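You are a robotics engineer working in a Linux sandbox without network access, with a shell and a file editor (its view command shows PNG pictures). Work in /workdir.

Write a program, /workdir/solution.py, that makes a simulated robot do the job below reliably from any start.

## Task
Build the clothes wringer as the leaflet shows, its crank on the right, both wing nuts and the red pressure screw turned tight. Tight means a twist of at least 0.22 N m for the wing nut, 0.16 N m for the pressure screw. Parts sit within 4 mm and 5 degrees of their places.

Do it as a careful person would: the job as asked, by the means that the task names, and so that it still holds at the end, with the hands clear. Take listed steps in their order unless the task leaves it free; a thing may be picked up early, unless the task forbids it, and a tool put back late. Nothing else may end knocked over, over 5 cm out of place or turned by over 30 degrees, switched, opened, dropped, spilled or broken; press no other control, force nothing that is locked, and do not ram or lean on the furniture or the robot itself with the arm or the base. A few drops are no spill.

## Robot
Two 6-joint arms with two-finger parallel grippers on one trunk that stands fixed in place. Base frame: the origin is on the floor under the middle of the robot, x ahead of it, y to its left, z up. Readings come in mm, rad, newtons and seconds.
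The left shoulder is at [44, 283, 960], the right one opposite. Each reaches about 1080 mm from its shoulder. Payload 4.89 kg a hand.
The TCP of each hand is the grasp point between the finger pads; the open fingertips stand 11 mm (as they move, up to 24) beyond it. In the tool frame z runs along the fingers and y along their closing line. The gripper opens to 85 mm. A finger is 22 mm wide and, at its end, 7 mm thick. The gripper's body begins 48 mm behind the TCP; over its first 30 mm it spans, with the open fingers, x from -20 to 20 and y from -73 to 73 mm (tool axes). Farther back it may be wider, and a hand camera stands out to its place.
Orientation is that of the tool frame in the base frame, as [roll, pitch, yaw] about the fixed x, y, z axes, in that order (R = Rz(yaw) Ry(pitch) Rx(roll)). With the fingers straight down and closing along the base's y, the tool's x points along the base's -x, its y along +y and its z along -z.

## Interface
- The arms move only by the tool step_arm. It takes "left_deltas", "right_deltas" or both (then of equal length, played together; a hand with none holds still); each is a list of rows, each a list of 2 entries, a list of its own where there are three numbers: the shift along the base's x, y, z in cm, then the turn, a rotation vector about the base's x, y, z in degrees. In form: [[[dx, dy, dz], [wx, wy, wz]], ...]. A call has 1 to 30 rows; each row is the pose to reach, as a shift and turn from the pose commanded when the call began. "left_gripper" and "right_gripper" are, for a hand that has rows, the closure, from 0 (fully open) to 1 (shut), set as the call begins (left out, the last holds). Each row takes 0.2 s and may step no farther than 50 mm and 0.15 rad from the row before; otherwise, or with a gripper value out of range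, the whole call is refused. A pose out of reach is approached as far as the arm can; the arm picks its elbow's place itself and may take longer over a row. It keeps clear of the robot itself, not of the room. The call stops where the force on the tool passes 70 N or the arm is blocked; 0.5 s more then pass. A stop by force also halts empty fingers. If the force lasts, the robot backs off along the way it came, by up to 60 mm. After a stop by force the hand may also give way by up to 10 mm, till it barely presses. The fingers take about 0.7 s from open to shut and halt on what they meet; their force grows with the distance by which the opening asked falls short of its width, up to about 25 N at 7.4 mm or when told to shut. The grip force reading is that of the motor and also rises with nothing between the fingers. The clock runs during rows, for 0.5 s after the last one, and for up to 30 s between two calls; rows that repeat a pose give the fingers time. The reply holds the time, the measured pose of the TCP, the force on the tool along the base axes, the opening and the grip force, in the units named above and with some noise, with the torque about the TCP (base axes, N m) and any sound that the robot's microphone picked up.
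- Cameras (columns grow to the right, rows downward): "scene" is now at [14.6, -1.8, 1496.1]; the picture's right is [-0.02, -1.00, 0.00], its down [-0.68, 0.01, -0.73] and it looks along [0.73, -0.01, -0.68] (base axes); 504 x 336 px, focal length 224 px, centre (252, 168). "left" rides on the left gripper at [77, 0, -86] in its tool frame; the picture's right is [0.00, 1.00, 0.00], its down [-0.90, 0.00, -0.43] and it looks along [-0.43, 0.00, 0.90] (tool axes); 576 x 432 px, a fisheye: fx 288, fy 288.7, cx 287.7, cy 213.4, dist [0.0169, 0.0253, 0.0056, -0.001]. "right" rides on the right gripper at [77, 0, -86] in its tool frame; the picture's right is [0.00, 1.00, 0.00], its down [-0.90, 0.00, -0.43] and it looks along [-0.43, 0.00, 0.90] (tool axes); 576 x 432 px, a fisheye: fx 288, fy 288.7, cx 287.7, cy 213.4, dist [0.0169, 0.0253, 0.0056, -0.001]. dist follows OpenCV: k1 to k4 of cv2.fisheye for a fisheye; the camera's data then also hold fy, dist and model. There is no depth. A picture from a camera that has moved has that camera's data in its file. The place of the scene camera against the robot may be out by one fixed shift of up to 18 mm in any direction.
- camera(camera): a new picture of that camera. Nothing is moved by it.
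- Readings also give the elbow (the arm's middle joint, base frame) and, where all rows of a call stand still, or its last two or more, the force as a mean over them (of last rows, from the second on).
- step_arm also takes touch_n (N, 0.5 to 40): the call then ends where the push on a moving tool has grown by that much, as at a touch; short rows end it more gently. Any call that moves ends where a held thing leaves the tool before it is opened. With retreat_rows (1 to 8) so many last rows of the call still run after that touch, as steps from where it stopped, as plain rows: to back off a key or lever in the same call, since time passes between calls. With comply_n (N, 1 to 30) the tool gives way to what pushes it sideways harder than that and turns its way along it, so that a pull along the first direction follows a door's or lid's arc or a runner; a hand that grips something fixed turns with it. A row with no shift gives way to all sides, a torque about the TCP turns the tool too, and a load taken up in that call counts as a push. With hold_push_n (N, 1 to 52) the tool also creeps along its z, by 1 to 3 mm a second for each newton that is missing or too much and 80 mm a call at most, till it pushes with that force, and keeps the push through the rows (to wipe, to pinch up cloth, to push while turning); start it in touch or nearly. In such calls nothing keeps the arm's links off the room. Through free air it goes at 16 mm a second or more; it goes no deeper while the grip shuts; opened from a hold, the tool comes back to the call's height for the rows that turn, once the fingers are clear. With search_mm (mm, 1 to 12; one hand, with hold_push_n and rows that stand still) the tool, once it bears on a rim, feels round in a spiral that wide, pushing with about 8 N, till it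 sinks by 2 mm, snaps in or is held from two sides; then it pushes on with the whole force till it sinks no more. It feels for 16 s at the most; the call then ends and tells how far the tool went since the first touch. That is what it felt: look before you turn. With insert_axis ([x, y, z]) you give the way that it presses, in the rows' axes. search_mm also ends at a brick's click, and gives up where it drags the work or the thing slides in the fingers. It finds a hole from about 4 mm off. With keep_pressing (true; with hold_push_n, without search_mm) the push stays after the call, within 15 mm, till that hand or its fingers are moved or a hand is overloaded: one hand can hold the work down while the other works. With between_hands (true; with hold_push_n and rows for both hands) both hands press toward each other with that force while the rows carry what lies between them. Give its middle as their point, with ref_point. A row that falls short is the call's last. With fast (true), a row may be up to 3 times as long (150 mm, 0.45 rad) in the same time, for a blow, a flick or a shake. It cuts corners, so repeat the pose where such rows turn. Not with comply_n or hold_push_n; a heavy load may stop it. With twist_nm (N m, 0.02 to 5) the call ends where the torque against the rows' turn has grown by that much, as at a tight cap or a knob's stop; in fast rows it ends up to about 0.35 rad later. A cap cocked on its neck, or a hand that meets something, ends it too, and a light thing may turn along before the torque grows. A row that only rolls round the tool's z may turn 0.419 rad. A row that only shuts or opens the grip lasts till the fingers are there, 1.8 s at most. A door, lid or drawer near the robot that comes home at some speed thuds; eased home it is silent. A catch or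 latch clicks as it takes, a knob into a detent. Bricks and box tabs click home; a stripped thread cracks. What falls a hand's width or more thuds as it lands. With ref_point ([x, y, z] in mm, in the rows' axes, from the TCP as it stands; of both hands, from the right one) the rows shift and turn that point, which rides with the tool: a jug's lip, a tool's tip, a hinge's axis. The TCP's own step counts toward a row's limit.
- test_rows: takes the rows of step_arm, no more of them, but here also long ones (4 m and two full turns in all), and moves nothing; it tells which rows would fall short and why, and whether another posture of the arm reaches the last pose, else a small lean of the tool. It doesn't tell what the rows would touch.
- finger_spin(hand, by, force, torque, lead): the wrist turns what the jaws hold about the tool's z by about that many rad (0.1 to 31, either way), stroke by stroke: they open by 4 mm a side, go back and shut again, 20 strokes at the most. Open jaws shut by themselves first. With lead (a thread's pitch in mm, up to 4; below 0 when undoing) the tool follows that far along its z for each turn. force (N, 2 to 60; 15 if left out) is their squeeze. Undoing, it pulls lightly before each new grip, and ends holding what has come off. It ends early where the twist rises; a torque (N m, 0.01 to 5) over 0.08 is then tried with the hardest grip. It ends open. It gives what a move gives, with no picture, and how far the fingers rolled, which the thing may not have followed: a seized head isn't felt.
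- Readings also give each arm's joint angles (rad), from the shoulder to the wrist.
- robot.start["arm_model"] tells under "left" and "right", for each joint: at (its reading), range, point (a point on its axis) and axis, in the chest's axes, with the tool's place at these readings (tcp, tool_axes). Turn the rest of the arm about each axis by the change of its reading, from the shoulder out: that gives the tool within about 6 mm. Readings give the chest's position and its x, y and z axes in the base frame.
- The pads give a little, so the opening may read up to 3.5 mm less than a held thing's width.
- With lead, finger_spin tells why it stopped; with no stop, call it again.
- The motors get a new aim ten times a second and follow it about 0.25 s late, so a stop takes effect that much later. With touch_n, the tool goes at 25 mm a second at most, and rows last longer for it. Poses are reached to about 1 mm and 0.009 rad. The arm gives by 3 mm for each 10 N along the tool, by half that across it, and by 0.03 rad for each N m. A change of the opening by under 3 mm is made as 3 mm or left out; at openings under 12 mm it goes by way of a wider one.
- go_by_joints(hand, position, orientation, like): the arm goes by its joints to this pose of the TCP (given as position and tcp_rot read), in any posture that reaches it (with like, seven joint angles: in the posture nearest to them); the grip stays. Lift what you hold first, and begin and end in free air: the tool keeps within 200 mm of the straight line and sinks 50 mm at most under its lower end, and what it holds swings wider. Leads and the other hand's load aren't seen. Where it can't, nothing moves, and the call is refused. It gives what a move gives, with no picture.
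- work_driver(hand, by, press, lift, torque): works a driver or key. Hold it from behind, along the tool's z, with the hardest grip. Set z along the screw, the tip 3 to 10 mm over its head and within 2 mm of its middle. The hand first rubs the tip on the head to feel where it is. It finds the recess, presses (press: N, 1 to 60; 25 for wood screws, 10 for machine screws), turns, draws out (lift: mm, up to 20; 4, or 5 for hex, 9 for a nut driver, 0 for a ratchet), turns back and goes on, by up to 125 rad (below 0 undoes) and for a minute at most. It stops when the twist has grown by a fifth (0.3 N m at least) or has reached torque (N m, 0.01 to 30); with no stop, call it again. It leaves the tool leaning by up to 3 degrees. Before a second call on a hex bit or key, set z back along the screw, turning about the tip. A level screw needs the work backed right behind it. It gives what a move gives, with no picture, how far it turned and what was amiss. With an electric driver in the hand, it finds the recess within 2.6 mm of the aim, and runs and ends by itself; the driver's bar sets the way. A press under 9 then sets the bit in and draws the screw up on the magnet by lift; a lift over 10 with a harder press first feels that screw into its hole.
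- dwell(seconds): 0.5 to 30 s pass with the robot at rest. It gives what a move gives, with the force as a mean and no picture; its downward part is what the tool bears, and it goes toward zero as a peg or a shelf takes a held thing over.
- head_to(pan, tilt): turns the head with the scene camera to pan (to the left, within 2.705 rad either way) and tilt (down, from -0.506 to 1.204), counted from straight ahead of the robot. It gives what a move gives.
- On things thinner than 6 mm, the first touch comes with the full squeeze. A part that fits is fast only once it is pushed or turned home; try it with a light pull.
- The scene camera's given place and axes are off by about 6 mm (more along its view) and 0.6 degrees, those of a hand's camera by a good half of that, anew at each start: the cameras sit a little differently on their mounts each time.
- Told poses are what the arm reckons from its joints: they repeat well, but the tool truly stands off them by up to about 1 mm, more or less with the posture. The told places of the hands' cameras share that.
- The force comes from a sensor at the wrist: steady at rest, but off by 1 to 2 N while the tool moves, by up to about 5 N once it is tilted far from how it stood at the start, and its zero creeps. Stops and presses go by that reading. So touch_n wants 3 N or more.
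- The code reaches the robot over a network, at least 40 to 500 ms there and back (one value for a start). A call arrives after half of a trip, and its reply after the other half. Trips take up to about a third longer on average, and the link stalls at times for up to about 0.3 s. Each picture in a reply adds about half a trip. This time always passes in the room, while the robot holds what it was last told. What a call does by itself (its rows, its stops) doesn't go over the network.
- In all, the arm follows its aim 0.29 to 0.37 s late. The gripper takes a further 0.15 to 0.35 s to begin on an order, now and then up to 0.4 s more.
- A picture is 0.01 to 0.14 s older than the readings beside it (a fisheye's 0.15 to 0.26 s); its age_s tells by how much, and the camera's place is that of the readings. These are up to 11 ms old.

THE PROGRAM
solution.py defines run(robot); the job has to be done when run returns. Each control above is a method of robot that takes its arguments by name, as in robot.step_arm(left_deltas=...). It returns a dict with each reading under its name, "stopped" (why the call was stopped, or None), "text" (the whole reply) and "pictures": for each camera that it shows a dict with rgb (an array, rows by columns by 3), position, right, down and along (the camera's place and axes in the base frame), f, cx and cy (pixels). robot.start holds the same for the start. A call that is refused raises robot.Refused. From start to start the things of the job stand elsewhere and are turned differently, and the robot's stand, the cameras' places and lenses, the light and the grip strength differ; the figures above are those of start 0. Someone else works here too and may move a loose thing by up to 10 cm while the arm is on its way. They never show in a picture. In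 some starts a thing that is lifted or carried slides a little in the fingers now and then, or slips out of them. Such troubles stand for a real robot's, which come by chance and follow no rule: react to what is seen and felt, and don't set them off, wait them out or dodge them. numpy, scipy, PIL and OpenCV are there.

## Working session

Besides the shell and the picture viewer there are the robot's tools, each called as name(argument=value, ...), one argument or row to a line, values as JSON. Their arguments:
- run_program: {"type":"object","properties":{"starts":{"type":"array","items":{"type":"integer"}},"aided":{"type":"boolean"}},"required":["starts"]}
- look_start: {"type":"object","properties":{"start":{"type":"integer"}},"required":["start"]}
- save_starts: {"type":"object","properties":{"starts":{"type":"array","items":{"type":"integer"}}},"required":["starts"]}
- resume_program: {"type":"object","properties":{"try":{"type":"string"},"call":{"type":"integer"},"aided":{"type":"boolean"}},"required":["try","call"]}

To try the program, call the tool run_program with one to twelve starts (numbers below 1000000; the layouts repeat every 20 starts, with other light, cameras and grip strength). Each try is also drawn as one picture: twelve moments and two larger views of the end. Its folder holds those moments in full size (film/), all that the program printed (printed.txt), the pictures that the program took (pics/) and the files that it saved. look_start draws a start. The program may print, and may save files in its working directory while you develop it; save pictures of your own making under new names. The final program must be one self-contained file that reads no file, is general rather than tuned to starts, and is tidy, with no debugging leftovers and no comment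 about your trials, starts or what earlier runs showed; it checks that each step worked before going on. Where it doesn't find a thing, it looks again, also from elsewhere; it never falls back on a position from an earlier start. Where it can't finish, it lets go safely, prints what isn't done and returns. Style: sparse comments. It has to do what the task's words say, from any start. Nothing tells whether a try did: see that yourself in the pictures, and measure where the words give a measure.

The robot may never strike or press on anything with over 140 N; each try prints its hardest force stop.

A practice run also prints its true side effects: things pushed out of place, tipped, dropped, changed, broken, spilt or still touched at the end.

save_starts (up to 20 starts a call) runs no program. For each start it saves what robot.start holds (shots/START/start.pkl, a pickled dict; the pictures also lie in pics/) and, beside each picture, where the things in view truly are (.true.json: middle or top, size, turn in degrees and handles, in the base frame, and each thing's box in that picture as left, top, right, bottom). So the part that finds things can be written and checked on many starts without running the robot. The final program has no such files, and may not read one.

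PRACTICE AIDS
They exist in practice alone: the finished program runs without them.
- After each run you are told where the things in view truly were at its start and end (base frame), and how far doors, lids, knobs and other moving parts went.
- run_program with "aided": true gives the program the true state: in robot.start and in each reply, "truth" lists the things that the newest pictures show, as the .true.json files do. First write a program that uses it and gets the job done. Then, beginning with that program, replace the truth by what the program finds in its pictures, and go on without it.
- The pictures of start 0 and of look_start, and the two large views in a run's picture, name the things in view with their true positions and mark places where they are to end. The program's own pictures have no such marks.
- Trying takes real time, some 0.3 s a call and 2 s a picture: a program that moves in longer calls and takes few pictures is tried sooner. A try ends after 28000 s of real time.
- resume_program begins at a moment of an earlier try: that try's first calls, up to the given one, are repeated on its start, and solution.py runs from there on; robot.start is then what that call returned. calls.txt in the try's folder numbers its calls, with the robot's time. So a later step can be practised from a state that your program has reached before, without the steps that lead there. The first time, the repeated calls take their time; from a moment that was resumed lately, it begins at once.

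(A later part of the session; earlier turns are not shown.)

```bash
cd /workdir; cat src/f_cell.py src/g_plan.py
```

```text
# ---------------------------------------------------------------- the robot and what it knows of the table

OPEN = 85
TOUCH = 4.0
GIVE = 5.0  # the newtons that push the tool aside by a millimetre
AIMS = np.array([rz(azimuth) @ ry(-lean) @ DOWN @ rz(roll) for lean in (5, 20, 35, 50, 65, 80)
                 for azimuth in range(0, 360, 90 if lean < 10 else 20) for roll in range(0, 360, 45)])


class Setback(Exception):
    """A step went wrong and has to be thought over."""


class OutOfReach(Setback):
    pass


class Slip(Setback):
    pass


class Part:
    def __init__(self, kind):
        self.kind, self.shape = kind, kind.shape
        self.T, self.seat, self.misses = None, None, []
        self.stiff, self.pulls = False, 0

    @property
    def seated(self):
        return self.seat is not None

    @property
    def middle(self):
        return place(self.T, self.shape.middle)


class Arm:
    def __init__(self, name, side, start):
        self.name, self.side = name, side
        self.linkage = Linkage(side, np.add(start["chest position"], start["arm_model"][name]["point"][0]))
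        self.home = shift(500, side * 440, 1080) @ DOWN
        self.mount, self.load, self.grip, self.other, self.way_out = np.eye(4), None, None, None, []
        self.jams = 0
        self.read(start)
        self.parked = self.cloud([self.home])

    def read(self, reply):
        get = lambda key: np.array(reply[f"{self.name}_{key}"], float)
        self.T = pose(get("position"), Rotation.from_euler("xyz", get("tcp_rot")).as_matrix())
        self.q, self.width = np.delete(get("joint angles"), 2), float(get("gripper_width"))
        self.force, self.torque = get("contact_force"), get("wrist_torque")
        if self.load:
            self.load.T = self.T @ self.grip

    @property
    def at_home(self):
        return apart(self.T, self.home)[0] < 20

    def hand(self, width=None, slide=0):
        """The spheres of the hand and its load, in the tool's axes, with room for the load to pivot by so many degrees."""
        spheres = [hand_spheres(round(self.width if width is None else width))]
        if self.load:
            spheres += list(carried([ry(degrees) @ self.grip for degrees in {-slide, 0, slide}], self.load.shape.spheres))
        return np.vstack(spheres)

    def cloud(self, poses=()):
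        qs = self.linkage.joints(poses, 0.1) if len(poses) else self.q
        return Cloud(self.linkage.spheres(qs, self.hand()).reshape(-1, 4)), np.eye(4)

    def blocker(self):
        return hand_shape(round(self.width)), self.T


class Cell:
    def __init__(self, robot):
        self.robot = robot
        self.arms = [Arm("left", 1, robot.start), Arm("right", -1, robot.start)]
        self.arms[0].other, self.arms[1].other = self.arms[::-1]
        self.board, self.frame, self.parts, self.close_ups, self.setbacks = None, None, [], [], 0

    def whims(self, shape=None):
        """Random costs that grow with the setbacks, so that a choice that fails is not made over and over."""
        return RANDOM.uniform(0, min(0.3 * self.setbacks, 1.5), shape)

    def bodies(self, *without):
        """The frame and the parts, as pairs of shape and pose."""
        return [(FRAME, self.frame)] + [(p.shape, p.T) for p in self.parts if p.T is not None and p not in without]

    def obstacles(self, *without):
        if self.frame is None:
            return [(TRUNK, np.eye(4))]
        held = [arm.load for arm in self.arms]
        return ([(shape, self.board) for shape in (TABLE, BOARD, FIXTURES, KEEP_OUT)] + [(TRUNK, np.eye(4))]
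                + self.bodies(*without, *held))

    def surroundings(self, arm):
        """What an arm keeps clear of on its free ways."""
        return self.obstacles() + [arm.other.cloud()] + ([] if self.board is None else [(LAYER, self.board)])

    def follow(self, arm, poses, width=None, **options):
        """Plays tool poses as rows; returns whether a touch or a twist ended them early."""
        base = arm.T
        if width is not None:
            options[arm.name + "_gripper"] = float(np.clip(1 - width / 85.3, 0, 1))
        for k in range(0, len(poses), 30):
            steps = [difference(T, base) for T in poses[k:k + 30]]
            rows = [[(d[:3] / 10).tolist(), np.degrees(d[3:]).tolist()] for d in steps]
            try:
                reply = self.robot.step_arm(**{arm.name + "_deltas": rows}, **options)
            except self.robot.Refused as error:
                raise Setback(f"a move was refused: {error}")
            for each in self.arms:
                each.read(reply)
            stopped = reply["stopped"] or ""
            if "left the tool" in stopped or any(each.load and each.width < 1 for each in self.arms):
                raise Slip("the part slipped out of the fingers")
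            if "asked" in stopped:
                return True
            if stopped:
                raise Setback(stopped)
            if "out of reach" in reply["text"]:
                note("  short", [l for l in reply["text"].split("\n") if "out of reach" in l], arm.T[:3, 3], arm.q)
                raise OutOfReach("a pose was out of reach")
            base = poses[k:k + 30][-1]
        return False

    def line(self, arm, goal, pace=30, **options):
        """Moves the tool straight to the goal, by pace mm a row."""
        mm, degrees = apart(goal, arm.T)
        count = int(max(mm / pace, degrees / 7)) + 1
        return self.follow(arm, [blend(arm.T, goal, (k + 1) / count) for k in range(count)] + [goal], **options)

    def feel(self, arm, goal, force=TOUCH):
        """Moves the tool straight to the goal till it meets something twice in one place; returns whether it has."""
        touch = None
        while self.line(arm, goal, touch_n=force):
            if touch is not None and apart(goal, touch)[0] - apart(goal, arm.T)[0] < 2:
                return True
            touch = arm.T
        return False

    def settle(self, arm, goal):
        for _ in range(3):
            mm, degrees = apart(goal, arm.T)
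            if mm < 0.25 and degrees < 0.12:
                break
            self.line(arm, goal, 10)

    def jaws(self, arm, width):
        self.follow(arm, [arm.T], width)

    def path_to(self, arm, goal, width=None):
        q = arm.linkage.joints(goal, 0.05)
        if np.isnan(q).any():
            return None
        for slide in (9, 0) if arm.load and arm.load.kind.long else (0,):
            hand = np.unique(np.vstack([arm.hand(None, slide), arm.hand(width)]), axis=0)
            path = find_path(arm.linkage, arm.q, q, hand, self.surroundings(arm))
            if path is not None:
                return path
        return None

    def travel(self, arm, goal, width=None, path=None):
        path = self.path_to(arm, goal, width) if path is None else path
        if path is None:
            raise Setback("there is no free way for the arm")
        self.follow(arm, timed(arm.linkage, path) + [goal], width)

    def park(self, arm):
        if not arm.at_home:
            path = self.path_to(arm, arm.home)
            if path is None and not arm.other.at_home:
                self.travel(arm.other, arm.other.home)
            self.travel(arm, arm.home, path=path)

    def view(self, arm):
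        picture = self.robot.camera(camera=arm.name)["pictures"][arm.name]
        return View(picture, arm.name, arm.mount, [(each.width, each.T) for each in (arm, arm.other)])

    def look(self, arm, points, distance, lean=25, unlike=(), hiders=(), shun=(), width=OPEN):
        """Takes a picture of the points from about this distance and lean, and from another side than the
        views in unlike. Returns None where the arm finds no such place."""
        centre, tools, reaches = points.mean(0), np.tile(AIMS @ ry(18), (3, 1, 1)), np.repeat((1, 1.3, 1.7), len(AIMS))
        sights = np.tile(AIMS[:, :3, 2], (3, 1))
        tools[:, :3, 3] = centre - distance * reaches[:, None] * sights - tools[:, :3, :3] @ LENS
        qs = arm.linkage.joints(tools, -0.05)
        costs = 0.5 * np.abs(qs - arm.q).max(1) + strain(qs) + np.abs(slope(sights, -EZ) - lean) / 25 + 4 * (reaches - 1)
        costs += self.whims(len(costs)) / 2
        for view in unlike:
            costs += np.maximum(50 - slope(sights, centre - view.eye), 0) / 15
            costs += np.maximum(60 - slope(tools[:, :3, 1], view.T[:3, 0]), 0) / 60 * (view.name == arm.name)
        options = [(costs[k], qs[k], tools[k]) for k in np.argsort(costs)[:np.isfinite(costs).sum()]]
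        obstacles, hand, rated = self.surroundings(arm) + list(shun), arm.hand(width), []
        for cost, q, T in options:
            if len(rated) > 4 and cost > sorted(r[0] for r in rated)[2]:
                break
            if clearance(arm.linkage.spheres(q, hand), obstacles, 18)[0] >= 18:
                eye = place(T, LENS)
                seen = unit(points - eye) @ T[:3, :3] @ SIGHT > 0.72
                for shape, at in [(hand_shape(width), T), arm.other.blocker(), *hiders]:
                    seen &= ~shape.blocks(place(inv(at), eye), place(inv(at), points))
                rated.append((cost + 6 * (1 - seen.mean()), T))
        for _, T in sorted(rated, key=lambda r: r[0])[:6]:
            path = self.path_to(arm, T, width)
            if path is not None:
                with suppress(OutOfReach):
                    self.travel(arm, T, width, path)
                    return self.view(arm)
        return None


# ---------------------------------------------------------------- choosing grasps

Plan = namedtuple("Plan", "cost first then")


def strung(T, offsets, step=14):
    """Poses from T along a run of offsets."""
    knots = np.vstack([np.zeros(3), offsets])
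    points = [np.linspace(a, b, int(np.linalg.norm(b - a) / step) + 1, endpoint=False) for a, b in zip(knots, knots[1:])]
    return np.array([shift(*p) @ T for p in np.vstack(points + [knots[-1]])])


def cramped(room):
    return max(0, 5 - room) ** 2 / 8 if room > 0.9 else np.inf


class Stop:
    """An arm with a part in its fingers at the pose at. The part comes or goes by the offsets in way, the open hand
    by those in back. bound is what it costs at the least."""

    def __init__(self, arm, grasp, shape, at, way, obstacles, bound, q, taking):
        self.arm, self.grasp, self.shape, self.at, self.way, self.obstacles = arm, grasp, shape, at, way, obstacles
        self.bound, self.q, self.taking, self.opening, self.back = bound, q, taking, None, None
        self.own = [(shape, at)]

    @property
    def tool(self):
        return self.at @ self.grasp.T

    def room(self, qs, width, more=()):
        if qs is None:
            return -np.inf
        return clearance(self.arm.linkage.spheres(qs, hand_spheres(round(width))), self.obstacles + list(more), 5).min()

    @cached_property
    def cost(self):
        width, along, best = self.grasp.width, self.arm.linkage.along, np.inf
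        if self.room(self.q, width + 2) < 0.9:
            return best
        qs = along(strung(self.tool, self.way))
        loaded = self.room(qs, width)
        if loaded < 0.9:
            return best
        straight = -45 * self.tool[:3, 2]
        for back in ([self.way[-1][2] * EZ], [straight, straight + 30 * EZ]):
            out = along(strung(self.tool, back))
            for gap in (8, 5, 3) if out is not None else ():
                extra = (8 - gap) ** 2 / (16 if self.taking else 80)
                if extra < best:
                    room = min(loaded, self.room(out, width + 2 * gap), self.room(out, width + 2 * gap, self.own) + 1)
                    if extra + cramped(room) < best:
                        best, self.opening, self.back = extra + cramped(room), width + 2 * gap, back
        return self.bound + best + strain(qs).max() - strain(self.q)


def cheapest(stops, limit=np.inf):
    best = None
    for stop in stops:
        if stop.bound >= limit:
            break
        if stop.cost < limit:
            best, limit = stop, stop.cost
    return best


class Planner:
    """Finds how a part gets to its seat: in one go, from hand to hand, or by way of the board."""

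    def __init__(self, cell, part):
        self.cell, self.part, self.kind, self.obstacles = cell, part, part.kind, cell.obstacles(part)
        self.holder = next((arm for arm in cell.arms if arm.load is part), None)
        self.grasps = {arm: list(part.kind.grasps) for arm in cell.arms}
        self.ends, self.wedged = {}, None
        if self.holder:
            held = Grasp(inv(self.holder.grip), self.holder.width, 0)
            if clearance(carried(held.T, hand_spheres(round(held.width) + 10)), [(part.shape, np.eye(4))])[0] < 0:
                self.wedged = held
            stop = Stop(self.holder, held, part.shape, part.T, None, [], 0, self.holder.q, True)
            self.grasps[self.holder].append(held)
            stop.cost, self.starts = 0, {(self.holder, id(held)): [stop]}
        else:
            rolls = range(0, 360, 15) if self.kind is ROLLER else [0]
            self.starts = self.stops([(part.T @ rx(roll), 0) for roll in rolls], self.lift(), True)

    def lift(self):
        x, y, z = place(inv(self.cell.frame), self.part.middle)
        return rises(max(55, 240 - z) if abs(x) < 40 and abs(y) < 140 else 55)

    def stops(self, poses, way, taking):
        """The stops within reach for the part at these poses, by arm and grasp, the cheapest first."""
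        stops = {}
        for arm, grasps in self.grasps.items():
            tools = np.array([T for T, _ in poses])[:, None] @ np.array([grasp.T for grasp in grasps])
            qs = arm.linkage.joints(tools)
            bounds = np.array([[cost] for _, cost in poses]) + strain(qs) + 0 * arm.linkage.joints(shift(*way[-1]) @ tools)[..., 0]
            bounds += np.where(tools[..., 2, 2] > 0.3, np.nan, self.cell.whims(len(grasps)) / 2)
            for miss in self.part.misses:
                near = np.linalg.norm(tools[..., :3, 3] - miss[:3, 3], axis=-1) < 15
                bounds += 1.5 * near * (tools[..., :3, 2] @ miss[:3, 2] > 0.97) * (np.abs(tools[..., :3, 1] @ miss[:3, 1]) > 0.9)
            obstacles = self.obstacles + [arm.other.parked]
            for i, k in zip(*np.unravel_index(np.argsort(bounds, None)[:np.isfinite(bounds).sum()], bounds.shape)):
                stop = Stop(arm, grasps[k], self.kind.shape, poses[i][0], way, obstacles, bounds[i, k], qs[i, k], taking)
                if grasps[k] is self.wedged:
                    stop.own, stop.bound = [], stop.bound + 3
                stops.setdefault((arm, id(grasps[k])), []).append(stop)
        return stops

    @staticmethod
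    def direct(starts, ends, limit=9.0):
        bound = lambda key: starts[key][0].grasp.cost + starts[key][0].bound + ends[key][0].bound
        best = None
        for key in sorted(starts.keys() & ends.keys(), key=bound):
            own = starts[key][0].grasp.cost
            if bound(key) >= limit:
                break
            first = cheapest(starts[key], limit - own - ends[key][0].bound)
            then = first and cheapest(ends[key], limit - own - first.cost)
            if then:
                cost = own + first.cost + then.cost + 0.15 * np.abs(first.q - then.q).max()
                if cost < limit:
                    best, limit = Plan(cost, first, then), cost - 0.2
        return best

    def by_handover(self, limit):
        """The plan's second entry is the pair of stops in the air."""
        core = np.array([(0, 0, 5, 16), (0, 0, -50, 30), (0, 0, -105, 42), (0, 0, -170, 45), (0, 0, -240, 50), (82, 0, -97, 22)])
        best, tries = None, 0
        for giver in self.cell.arms:
            groups = [[stops for (arm, _), stops in table.items() if arm is who]
                      for table, who in ((self.starts, giver), (self.ends, giver.other))]
            groups = [sorted(group, key=lambda stops: stops[0].grasp.cost + stops[0].bound)[:700] for group in groups]
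            if not all(groups):
                continue
            a, b = (carried([stops[0].grasp.T for stops in group], core) for group in groups)
            gaps = reduce(np.minimum, (cdist(a[:, i, :3], b[:, j, :3]) - core[i, 3] - core[j, 3] for i, j in np.ndindex(6, 6)))
            bounds = np.add.outer(*([stops[0].grasp.cost + stops[0].bound for stops in group] for group in groups))
            bounds += np.where(gaps > 8, np.maximum(30 - gaps, 0) / 20, np.inf)
            chosen = lru_cache(None)(lambda side, k: cheapest(groups[side][k], 6))
            for i, j in zip(*np.unravel_index(np.argsort(bounds, None), bounds.shape)):
                if bounds[i, j] >= limit or tries > 400:
                    break
                first, last = chosen(0, i), chosen(0, i) and chosen(1, j)
                if last:
                    cost = bounds[i, j] + first.cost - groups[0][i][0].bound + last.cost - groups[1][j][0].bound
                    tries += cost < limit
                    meeting = cost < limit and self.meeting(first, last, limit - cost)
                    if meeting:
                        best, limit = Plan(cost + meeting[0], first, meeting[1:]), cost + meeting[0] - 0.5
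        return best

    @cached_property
    def air(self):
        return np.array([self.cell.board @ shift(x, y, z) @ rz(yaw) @ rx(roll) @ shift(*-self.kind.painted.middle)
                         for x, y, z in box([-160], (-90, 0, 90), (110, 170, 250))
                         for yaw in range(0, 360, 30) for roll in range(0, 360, 30)])

    def meeting(self, first, last, limit):
        """Where in the air the part can pass from the first stop's grasp to the last one's."""
        pair = first, last
        qs = [stop.arm.linkage.joints(self.air @ stop.grasp.T, -0.1) for stop in pair]
        costs = (sum(strain(q) + 0.1 * np.abs(q - stop.q).max(1) for q, stop in zip(qs, pair))
                 + (self.air[:, 2, 3] - self.air[:, 2, 3].min()) / 200 + self.cell.whims(len(self.air)))
        for k in np.argsort(costs)[:12]:
            if not costs[k] < limit:
                break
            at, stops, sweeps = self.air[k], [], []
            for stop, q in zip(pair, qs):
                stops.append(Stop(stop.arm, stop.grasp, stop.shape, at, None, [], 0, q[k], True))
                stops[-1].opening, stops[-1].back = stop.grasp.width + 16, [-60 * stops[-1].tool[:3, 2]]
                out = stop.arm.linkage.along(strung(stops[-1].tool, stops[-1].back, 35))
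                if out is not None:
                    sweeps.append(stop.arm.linkage.spheres(out, hand_spheres(round(stops[-1].opening))))
            solid = self.obstacles + [(LAYER, self.cell.board)]
            if (len(sweeps) == 2 and clearance(carried(at, first.shape.spheres), solid, 20)[0] >= 20
                    and all(clearance(sweep, solid).min() >= 15 and clearance(sweep, [(first.shape, at)], 2).min() > 1.5
                            and clearance(sweep, [(Cloud(other[0]), np.eye(4))], 7).min() >= 7
                            for sweep, other in zip(sweeps, sweeps[::-1]))):
                return costs[k], *stops
        return None

    def clearings(self, rests):
        """Poses on free places of the board for these attitudes and all headings, the handiest places first."""
        board, step = self.cell.board, 6
        xs, ys = np.arange(-240, 121, step), np.arange(-402, 403, step)
        grid = box(xs, ys, [5])
        spots, solid = place(board, grid), [(FIXTURES, board)] + self.cell.bodies(self.part)
        inland = np.min([grid[:, 0] - BOARD_FRONT, 105 - grid[:, 0], 390 - np.abs(grid[:, 1])], 0)
        room = np.minimum(clearance(np.c_[spots, np.zeros(len(spots))][:, None], solid, 45), 10 + 2 * inland)
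        for rest, rank, yaw in itertools.product(rests, range(3), range(0, 360, 30)):
            R = rz(heading(board) + yaw) @ pose(R=rest[:3, :3])
            outline = place(rz(yaw) @ pose(R=rest[:3, :3]), self.kind.shape.points - self.kind.painted.middle)
            cells = np.round(outline[:, :2] / step).astype(int)
            reach = np.abs(cells).max()
            kernel = np.zeros((2 * reach + 1,) * 2, np.uint8)
            kernel[tuple((cells + reach).T)] = 1
            free = cv2.erode(np.float32(room).reshape(len(xs), -1), kernel).ravel()
            costs = np.where(free > 10, -free / 12 + np.abs(spots[:, 1]) / 200 + spots[:, 0] / 150, np.inf)
            for _ in range(rank):
                costs[np.linalg.norm(spots - spots[costs.argmin()], axis=1) < 70] = np.inf
            if costs.min() < np.inf:
                yield resting(self.kind, R, spots[costs.argmin()], board)

    def by_board(self, limit, drop=0):
        """The plan's second entry is the stop that puts the part down."""
        best, count = None, 0
        rests = sorted(self.kind.rests[:self.kind.steady], key=lambda rest: slope(rest[2, :3]))
        rests = [rest @ twin for rest in rests for twin in (self.kind.twins if slope(rest[2, :3]) > 1 else UPRIGHT)]
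        for at in self.clearings(rests):
            stops = self.stops([(at, 0)], rises(55), True)
            drops = self.stops([(at, 0), (shift(z=drop) @ at, 1)], rises(55), False) if drop else stops
            first = self.direct(self.starts, drops, limit)
            onward = first and self.direct(stops, self.ends, limit - first.cost)
            cost = first.cost + (onward.cost if onward else 9 + slope(at[:3, 2]) / 45) if first else np.inf
            if cost < limit:
                best, limit = Plan(cost, first.first, first.then), cost - 0.3
            count += best is not None
            if count > 14 and limit < 9:
                break
        return best

    def aside(self):
        """Only takes the part to a free place, if need be with a rough grasp and in the attitude that it has."""
        best = None
        if self.holder:
            self.grasps = {self.holder: self.grasps[self.holder][-1:]}
        else:
            self.grasps = dict.fromkeys(self.cell.arms, self.kind.grasps + list(snatches(self.kind.shape, self.part.T)))
            self.starts = self.stops([(self.part.T, 0)], self.lift(), True)
            best = self.by_board(16, 3)
            if best:
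                return best
        for at in self.clearings([rz(-heading(self.part.T)) @ self.part.T]):
            stops = self.stops([(shift(z=z) @ at, z / 8) for z in (0, 4, 9, 18)], rises(55), False)
            best = self.direct(self.starts, stops, best.cost - 0.3 if best else 16) or best
        return best

    def poke(self, at):
        """The stop at which shut fingers stand 2 mm over the spot where the part is pressed home."""
        self.grasps = dict.fromkeys(self.cell.arms, [
            Grasp(shift(*self.kind.spot) @ shift(z=2) @ rz(yaw) @ tiptoe(lean, 0) @ rz(flip), 0, 0)
            for yaw in range(0, 360, 15) for lean in (15, 30, 45) for flip in (0, 180)])
        return cheapest(sorted((stop for stop, in self.stops([(at, 0)], rises(35), False).values()), key=lambda stop: stop.bound))

    def plan(self, seat=None, regrip=False):
        """Returns the name of the best way to the seat, or else to a free place, and its plan."""
        if seat is None:
            return "aside", self.aside()
        stances = [(self.cell.frame @ seat @ T, cost) for T, cost in self.kind.stances]
        self.ends = self.stops(stances, self.kind.way @ self.cell.frame[:3, :3].T, False)
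        how, best = "seat", None if regrip else self.direct(self.starts, self.ends)
        ways = [("hand", self.by_handover)] * self.kind.long + [("board", self.by_board)]
        for name, way in ways:
            limit = best.cost - 3 if best else 16
            better = limit > 2 and way(limit)
            if better:
                how, best = name, better
            if best:
                return how, best
        return "aside", self.aside()
```

```bash
cd /workdir; cat src/i_threads.py src/j_run.py dev/main.py build.py
```

```text
# ---------------------------------------------------------------- turning nuts and the screw

NOTCH = 7.5
STIFF = 0.1


class Wrench:
    """A hand that turns a nut or the screw clockwise, between the headings top and end: to and fro while the thread
    runs free, in one short pull once it is stiff. The side forces tell it where to grip (centre) and what to turn about (axis)."""

    def __init__(self, cell, part):
        self.cell, self.part, self.thread, self.wide = cell, part, part.kind.thread, part.kind.thread.span + 14
        self.centre = self.axis = shift(*part.T[:2, 3], (cell.frame @ part.seat)[2, 3] + self.thread.level)
        cost, self.arm, self.hold, self.top, self.length = min(self.swings(), key=lambda swing: swing[0], default=[None] * 5)
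        if cost is None:
            raise Setback(f"there is no way to turn the {part.kind.name}")
        self.end, self.zero = self.top - self.length, np.zeros(4)
        self.guard = 0.12 + 0.13 * np.hypot(*self.hold[:2, 2])  # a leaning hand feels twist less clearly
        note("swing", cost, self.arm.name, slope(self.hold[:3, 2], -EZ), self.top, self.length, (heading(part.T) - self.top + 30) % 180 - 30, part.stiff)

    def swings(self):
        """Yields the cost, arm, hold, top and length of each stroke that there is room for."""
        obstacles = self.cell.obstacles(self.part)
        for arm, lean, flip in itertools.product(self.cell.arms, (0, 15, 30, 45, 60, 75), (0, 180)):
            beyond = 7 * np.sin(np.radians(lean)) - 5 * np.cos(np.radians(lean))
            hold = shift(beyond) @ tiptoe(lean, self.thread.core) @ rz(flip)
            tools = np.array([self.centre @ rz(-NOTCH * k) @ hold for k in range(48)])
            qs = arm.linkage.joints(tools)
            costs = strain(qs) + 0 * arm.linkage.joints(shift(z=45) @ tools)[:, 0]
            within = np.flatnonzero(np.isfinite(costs))
            if len(within):
                rooms = clearance(arm.linkage.spheres(qs[within], hand_spheres(self.wide)), obstacles + [arm.other.parked], 2)
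                costs[within[rooms < 0.9]] = np.nan
            for length, first in itertools.product((7, 4) if self.part.stiff else (24, 12), range(48)):
                run = (first + np.arange(length + 1)) % 48
                jump = np.abs(np.diff(qs[run], axis=0)).max()
                if np.isfinite(costs[run]).all() and jump < 0.4:
                    cost = costs[run].max() + 12 / length + jump + np.abs(qs[run, 5]).max() / 10 + lean / 150 + self.cell.whims() / 2
                    if self.part.stiff:
                        # With a small lead the pads' edges drive the wings; at 90 degrees only friction on the tips does.
                        lead = (heading(self.part.T) + NOTCH * first + 30) % 180 - 30
                        cost += max(self.thread.lead - lead, 0) / 3 + max(lead - self.thread.lead - 10, 0) / 9
                    yield cost, arm, hold, -NOTCH * first, NOTCH * length

    def start(self):
        """The heading of the first grip."""
        if self.part.stiff:
            return self.top
        return self.end + (heading(self.part.T) - 20 * (self.length == 180) - self.end) % self.length

    def tool_at(self, angle, rise=0):
        return shift(z=rise) @ self.centre @ rz(angle) @ self.hold

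    @property
    def left(self):
        """The degrees that remain of the stroke."""
        return (heading(self.arm.T @ inv(self.hold)) - self.end + 60) % 360 - 60

    def load(self, readings=1):
        """The force on the tool and its torque about the axis, as a mean over some readings."""
        arm, loads = self.arm, []
        for k in range(readings):
            self.cell.follow(arm, [arm.T] * (k > 0))
            loads.append([*arm.force, arm.torque[2] + np.cross(arm.T[:3, 3] - self.axis[:3, 3], arm.force)[2] / 1000])
        note("   loads", [round(l[3], 2) for l in loads]) if readings > 1 else None
        return np.mean(loads, 0)

    @property
    def on_tips(self):
        return self.arm.width > self.thread.span - 5

    def grip(self):
        """Shuts the jaws on the hub; on the tips of the wings only so far that they cannot snap past them."""
        self.zero = self.load()
        self.cell.jaws(self.arm, self.thread.span - 3.5)
        if self.arm.width < self.thread.span - 2:
            with suppress(Slip):
                self.cell.jaws(self.arm, 0)
        note("  shut", self.arm.width, (self.load() - self.zero)[:3], (self.load() - self.zero)[3])
        if not self.thread.core - 5 < self.arm.width < self.thread.span + 3:
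            raise Setback("the fingers missed the wings")
        self.centre = shift(*0.6 * (self.load() - self.zero)[:2] / GIVE) @ self.centre

    def release(self):
        with suppress(Slip):
            self.cell.jaws(self.arm, self.wide)

    def turn(self, degrees, pace, twist):
        """Turns what the jaws hold, following the thread down and giving way to the present force;
        returns whether it has met this much more twist."""
        arm, ease = self.arm, shift(*(self.load() - self.zero)[:3] / GIVE)
        poses = [ease @ self.axis @ shift(z=(self.thread.pitch + 1) * angle / 360) @ rz(angle) @ inv(self.axis) @ arm.T
                 for angle in np.linspace(0, -degrees, int(degrees / pace) + 2)[1:]]
        stopped = self.cell.follow(arm, poses + poses[-1:] * 2, twist_nm=twist)
        note("  turn", stopped, self.left, (self.load() - self.zero)[:3], (self.load() - self.zero)[3], (arm.T - self.axis)[2, 3], self.axis[:2, 3], arm.width)
        return stopped

    def run_on(self):
        """Turns to the end of the stroke; returns False where the thread seems to get stiff on the way."""
        width, tips = self.arm.width, self.on_tips
        while self.left > 4:
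            degrees = self.left / np.ceil(self.left / (32 if tips else 48))
            stopped = self.turn(degrees, 6, self.guard)
            if tips and abs(self.arm.width - width) > 0.85:
                raise Slip("the fingers slide over the wings")
            if stopped or (self.load() - self.zero)[3] > self.guard - 0.02:
                return False
            if degrees > 25:
                error = np.linalg.solve(np.eye(2) - rz(-degrees)[:2, :2], (self.load() - self.zero)[:2] / GIVE)
                self.axis = shift(*np.clip(0.3 * error, -0.5, 0.5)) @ self.axis
        return True

    def probe(self, degrees, twist):
        """Turns slowly up to this twist and lets go; returns the twist that it bore, against the reading with open jaws."""
        wanted = twist - (self.load() - self.zero)[3]
        if wanted > 0.04:
            self.turn(np.clip(0.8 * self.left, 1, degrees), 1.5, max(wanted, 0.12))
        held = self.load(3)
        self.release()
        twist = (held - self.load(3))[3]
        note("  probe", twist)
        return twist

    def run_down(self):
        """Turns till the thread gets stiff or the wings fall out of step; returns the twist that it has surely borne."""
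        for _ in range(int(14 * 360 / self.length) + 30):
            if self.left < 4:
                back = [self.tool_at(angle) for angle in np.arange(self.end, self.top + 1, NOTCH)]
                self.cell.follow(self.arm, back + back[-1:] * 2)
            self.grip()
            if self.thread.core + 4 < self.arm.width < self.thread.span - 2:
                return 0
            if self.run_on():
                self.release()
                continue
            twist = self.probe(6, 0.4)
            if twist > STIFF:
                self.part.stiff = True
                return twist - 0.15
        raise Setback(f"the {self.part.kind.name} does not get tight")

    def pull(self, enough):
        """Returns the twist that the thread has surely borne: in two probes running, or in one with much to spare."""
        self.part.pulls += 1
        twist = 0
        for _ in range(5):
            self.grip()
            tips, before = self.on_tips, twist
            twist = self.probe(7 if tips else 30, enough + 0.1)
            sure, self.part.stiff = max(min(before, twist), twist - 0.15), max(before, twist) > STIFF
            if sure > enough or self.left < 2 or (tips and twist < before - 0.03):
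                break
        return sure

    def drive(self):
        """Returns whether the thread is tight."""
        enough = self.thread.tight + max(0.09 - 0.02 * self.part.pulls, 0.03)
        try:
            return (self.pull(enough) if self.part.stiff else self.run_down()) > enough
        except Slip:
            note("  slip", self.arm.width, self.left)
            self.part.stiff = True
            return False


class Builder(Fitter):
    def read_wings(self, part, views):
        """Finds a nut's or screw's heading and height on its thread; returns how far it has sunk."""
        seat = part.seat
        kind, others = part.kind, self.bodies(part)
        shifts, tried, found = rises(*np.arange(-16, 3, 1.0)), [], []
        for yaw in range(0, 180, 8):
            T = self.frame @ seat @ rz(yaw)
            scores = match(kind, T, views, None, others, shifts)
            tried.append((scores.max(), shift(*shifts[scores.argmax()]) @ T))
        for _, T in sorted(tried, key=lambda t: -t[0])[:4]:
            body = Body(kind.shape, T, (1.5, 1.5, 2, 0.02, 0.02, 0.15))
            fit([body], [view.but(play=(0.4, 0.001)) for view in views], others, (3, 2, 1.5))
            found.append(body)
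        body = max(found, key=lambda b: b.support)
        note("wings", body.support, body.count, difference(inv(self.frame) @ body.T, seat), views=views, bodies=[body])
        if body.support < 0.25 or not sits(kind, body.T, self.frame @ seat):
            part.seat = None
            raise Setback(f"the {kind.name} cannot be made out on its thread")
        part.T = body.T
        return (seat - inv(self.frame) @ body.T)[2, 3]

    def tighten(self, part):
        """Has one go at a nut or the screw; returns whether it is tight and has come down all the way."""
        wrench, points = Wrench(self, part), place(part.T, part.shape.points[::12])
        arm = wrench.arm
        self.park(arm.other)
        self.travel(arm, wrench.tool_at(wrench.top - wrench.length / 2, 45), wrench.wide)
        swept = [arm.cloud([wrench.tool_at(angle, rise) for angle in np.linspace(wrench.end, wrench.top, 7) for rise in (0, 45)])]
        views = [self.view(arm)]
        views += filter(None, [self.look(arm.other, points, 170, 65, views, self.bodies(part), swept)])
        self.read_wings(part, views)
        wrench.centre = wrench.axis = shift(*part.T[:2, 3], wrench.centre[2, 3])
        self.travel(arm, wrench.tool_at(wrench.start(), 45))
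        try:
            if self.feel(arm, wrench.tool_at(wrench.start())):
                raise Setback("the fingers met something")
            tight = wrench.drive()
        finally:
            wrench.release()
            self.line(arm, shift(z=45) @ arm.T, 15)
            self.refind_frame()
        arm, views = self.nearest(points.mean(0)), []
        self.park(arm.other)
        for lean in (50, 65):
            views += filter(None, [self.look(arm, points, 170, lean, views, self.bodies(part))])
        if self.read_wings(part, views) < part.kind.thread.travel and tight:
            raise Setback(f"the {part.kind.name} jams before it is home")
        return tight

    def advance(self, kind, seat):
        """Makes the next move towards a filled seat; returns whether none is left to make."""
        part = next((part for part in self.parts if part.seat is seat), None)
        if part is None:
            self.step(kind, seat)
            return False
        return not kind.thread or self.tighten(part)

    def stand_back(self):
        """Puts down what a hand still holds, and takes both hands clear."""
        for arm in self.arms:
            if arm.load:
                plan = Planner(self, arm.load).aside()
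                if plan is None:
                    raise Setback(f"there is no place for the {arm.load.kind.name}")
                self.put_down(plan.then)
        for arm in self.arms:
            self.park(arm)
        return True

    def persist(self, action, *arguments):
        """Repeats an action till it reports success, and starts afresh after each setback."""
        self.setbacks = 0
        for _ in range(60):
            try:
                self.recover()
                if action(*arguments):
                    return
            except Setback as trouble:
                note("setback", str(trouble))
                self.setbacks += 1
                if self.setbacks > 12:
                    raise
                with suppress(Setback):
                    self.recover()
                    for arm in self.arms:
                        self.park(arm)
        raise Setback("the step does not come to an end")


def run(robot):
    builder, steps = Builder(robot), [(kind, seat) for kind in LEAFLET for seat in kind.seats]
    try:
        builder.persist(builder.survey)
        while steps:
            builder.persist(builder.advance, *steps[0])
            del steps[0]
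        print("The wringer is built, with both wing nuts and the pressure screw tight.")
    except Setback as trouble:
        print(f"Stopped: {trouble}. Not done: {', '.join(kind.name for kind, _ in steps)}.")
    try:
        builder.persist(builder.stand_back)
    except Setback as trouble:
        print(f"The hands are not clear: {trouble}.")


import pickle,time,traceback,base64
STATE=None
STOP_AT=99
TRUTH={};LAST={};NOW=[None];LOG=[];SHOTS=[];CALLS=[0,0.0]
def fmt(x):
    if isinstance(x,(float,np.floating)): return '%.2f'%x
    if isinstance(x,np.ndarray) and x.shape==(6,): x=x*[1,1,1,57.3,57.3,57.3]
    if isinstance(x,(np.ndarray,tuple,list)): return '('+' '.join('%.1f'%v if isinstance(v,(float,np.floating)) else str(v) for v in x)+')'
    return str(x)
SHAPES={id(k.shape):k.name for k in LEAFLET+[STAND]}
def note(*a,views=(),bodies=()):
    line='%d %.0fs '%tuple(CALLS)+' '.join(map(fmt,a))
    if views:
        line+=' #%d'%len(SHOTS)
        SHOTS.append(dict(views=[{k:(cv2.imencode('.jpg',x,[1,93])[1] if k=='rgb' else [(None,T) for _,T in x] if k=='blockers' else x) for k,x in vars(v).items() if k not in('tensor','flow','clear','colours')} for v in views],bodies=[(SHAPES[id(b.shape)],b.T) for b in bodies]))
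    if a[0] in('setback','stock','wings'): line+=' T'+' '.join('%d:(%.0f %.0f %.0f)/%s'%(k[0],*place(inv(NOW[1].board),k[1]),v) for n,d in TRUTH.items() if NOW[0] and NOW[0].split()[-1] in n and (NOW[0][:4] in n or 'bearing' not in n) for k,v in d.items())
    LOG.append(line)
    open('log.txt','w').write('\n'.join(LOG)+'\n')
def rel(t):
    F=LAST['wringer frame'][1]; d=place(rz(-F['yaw']-90),np.subtract(t['centre'],F['centre'])); return '(%.0f %.0f %.0f)/%.0f/%s'%(d[0],d[1],t['centre'][2],(t['yaw']-F['yaw']+90)%180-90,t['tilt'])
def snapshot(job,k):
    if k>3 and 'crank roller' in LAST: note('crank',LAST['crank roller'][0],rel(LAST['crank roller'][1]),'plain',rel(LAST['plain roller'][1]) if k>4 else '')
    return dict(k=k,call=CALLS[0],time=CALLS[1],frame=job.frame,board=job.board,mounts=[a.mount for a in job.arms],parts=[(p.kind.name,p.T,None if p.seat is None else [s is p.seat for s in p.kind.seats].index(True)+1) for p in job.parts])
class Counted:
    def __init__(s,robot): s.r=robot; s.start=robot.start; s.Refused=robot.Refused
    def __getattr__(s,name):
        def call(**k):
            CALLS[0]+=1; r=getattr(s.r,name)(**k); CALLS[1]=float(r.get('time',CALLS[1])); s.last=r
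            if r.get('stopped') and 'as much as' not in r['stopped'] or 'sound' in r['text'].lower() or 'heard' in r['text'].lower(): note('  reply',name,r.get('stopped'),[l for l in r['text'].split('\n') if 'sound' in l.lower() or 'heard' in l.lower()])
            for t in r.get('truth') or []: LAST[t['name']]=(CALLS[0],t)
            for t in r.get('truth') or []: TRUTH.setdefault(t['name'],{}); TRUTH[t['name']]={k:v for k,v in TRUTH[t['name']].items() if k[0]==CALLS[0]}; TRUTH[t['name']][CALLS[0],tuple(t['centre'])]=t.get('yaw')
            return r
        return call
def run(robot):
    job=Builder(Counted(robot)); states=[]; steps=[(kind,seat) for kind in LEAFLET for seat in kind.seats]; k=0
    try:
        if STATE:
            S=min(pickle.loads(base64.b64decode(STATE)),key=lambda S:abs(S['time']-robot.start['time'])); job.S=S; KN={x.name:x for x in LEAFLET}; job.frame,job.board,k=S['frame'],S['board'],S['k']; CALLS[0]=S['call']
            for a,m in zip(job.arms,S['mounts']): a.mount=m
            for name,T,seated in S['parts']:
                p=Part(KN[name]); p.T=T; p.seat=min(p.kind.seats,key=lambda s:misfit(p.kind,T,job.frame@s)[0]) if seated else None; job.parts.append(p)
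        else: job.persist(job.survey)
        while True:
            states.append(snapshot(job,k))
            if k>=min(len(steps),STOP_AT): break
            note('=== step',k,steps[k][0].name); NOW[:]=steps[k][0].name,job; job.persist(job.advance,*steps[k]); k+=1
        if 'experiment' in globals(): experiment(job)
    except Exception as e:
        note('FAILED',traceback.format_exc()[-700:] if not isinstance(e,Setback) else str(e)); print(LOG[-1][-300:])
    try: job.persist(job.stand_back)
    except Exception: note('FAILED back',traceback.format_exc()[-500:])
    if LAST:
        with suppress(Exception): print('END',*[t['name'][:4]+rel(t) for t in job.robot.camera(camera='scene')['truth'] if t['name'].split()[-1] in ' '.join(x.name for x in LEAFLET).split() and 'parts' not in t['name']])
    print('reached step',k,'time',CALLS[1],'setbacks',sum('setback' in l for l in LOG))
    pickle.dump(states,open('states.pkl','wb')); pickle.dump(SHOTS,open('shots.pkl','wb'))
# usage: build.py [stop_at] [run:step ...] [experiment.py]  -> solution.py (development build)
import sys,glob,pickle,base64,os,re,numpy as np
src=''.join(open(f).read() for f in sorted(glob.glob('/workdir/src/*.py'))); open('/workdir/tmp/k.py','w').write(src+'\ndef note(*a,**k): pass\n')
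m=open('/workdir/dev/main.py').read(); SS=[]
for a in sys.argv[1:]:
    if a.isdigit(): m=m.replace('STOP_AT=99','STOP_AT='+a)
    elif a.endswith('.py'): m+='\n'+open(a).read()
    else:
        r,k=a.split(':'); S=[s for s in pickle.load(open(f'/workdir/runs/{r}/states.pkl','rb')) if str(s['k'])==k][-1]
        calls=[l.split() for l in open(f'/workdir/runs/{r}/calls.txt') if l[0].isdigit() or l.strip()[:1].isdigit()]
        if 'time' in S: c=min(calls[::-1],key=lambda c:abs(float(c[1])-S['time']))
        else: c=[c for c in calls if int(c[0])==S['call']][0]; S['time']=float(c[1])
        S['run']=r; SS.append(S); print('resume',r,'call',c,S['call'])
if SS: m=m.replace('STATE=None','STATE=%r'%base64.b64encode(pickle.dumps(SS,4)))
open('/workdir/solution.py','w').write(src+m)
```

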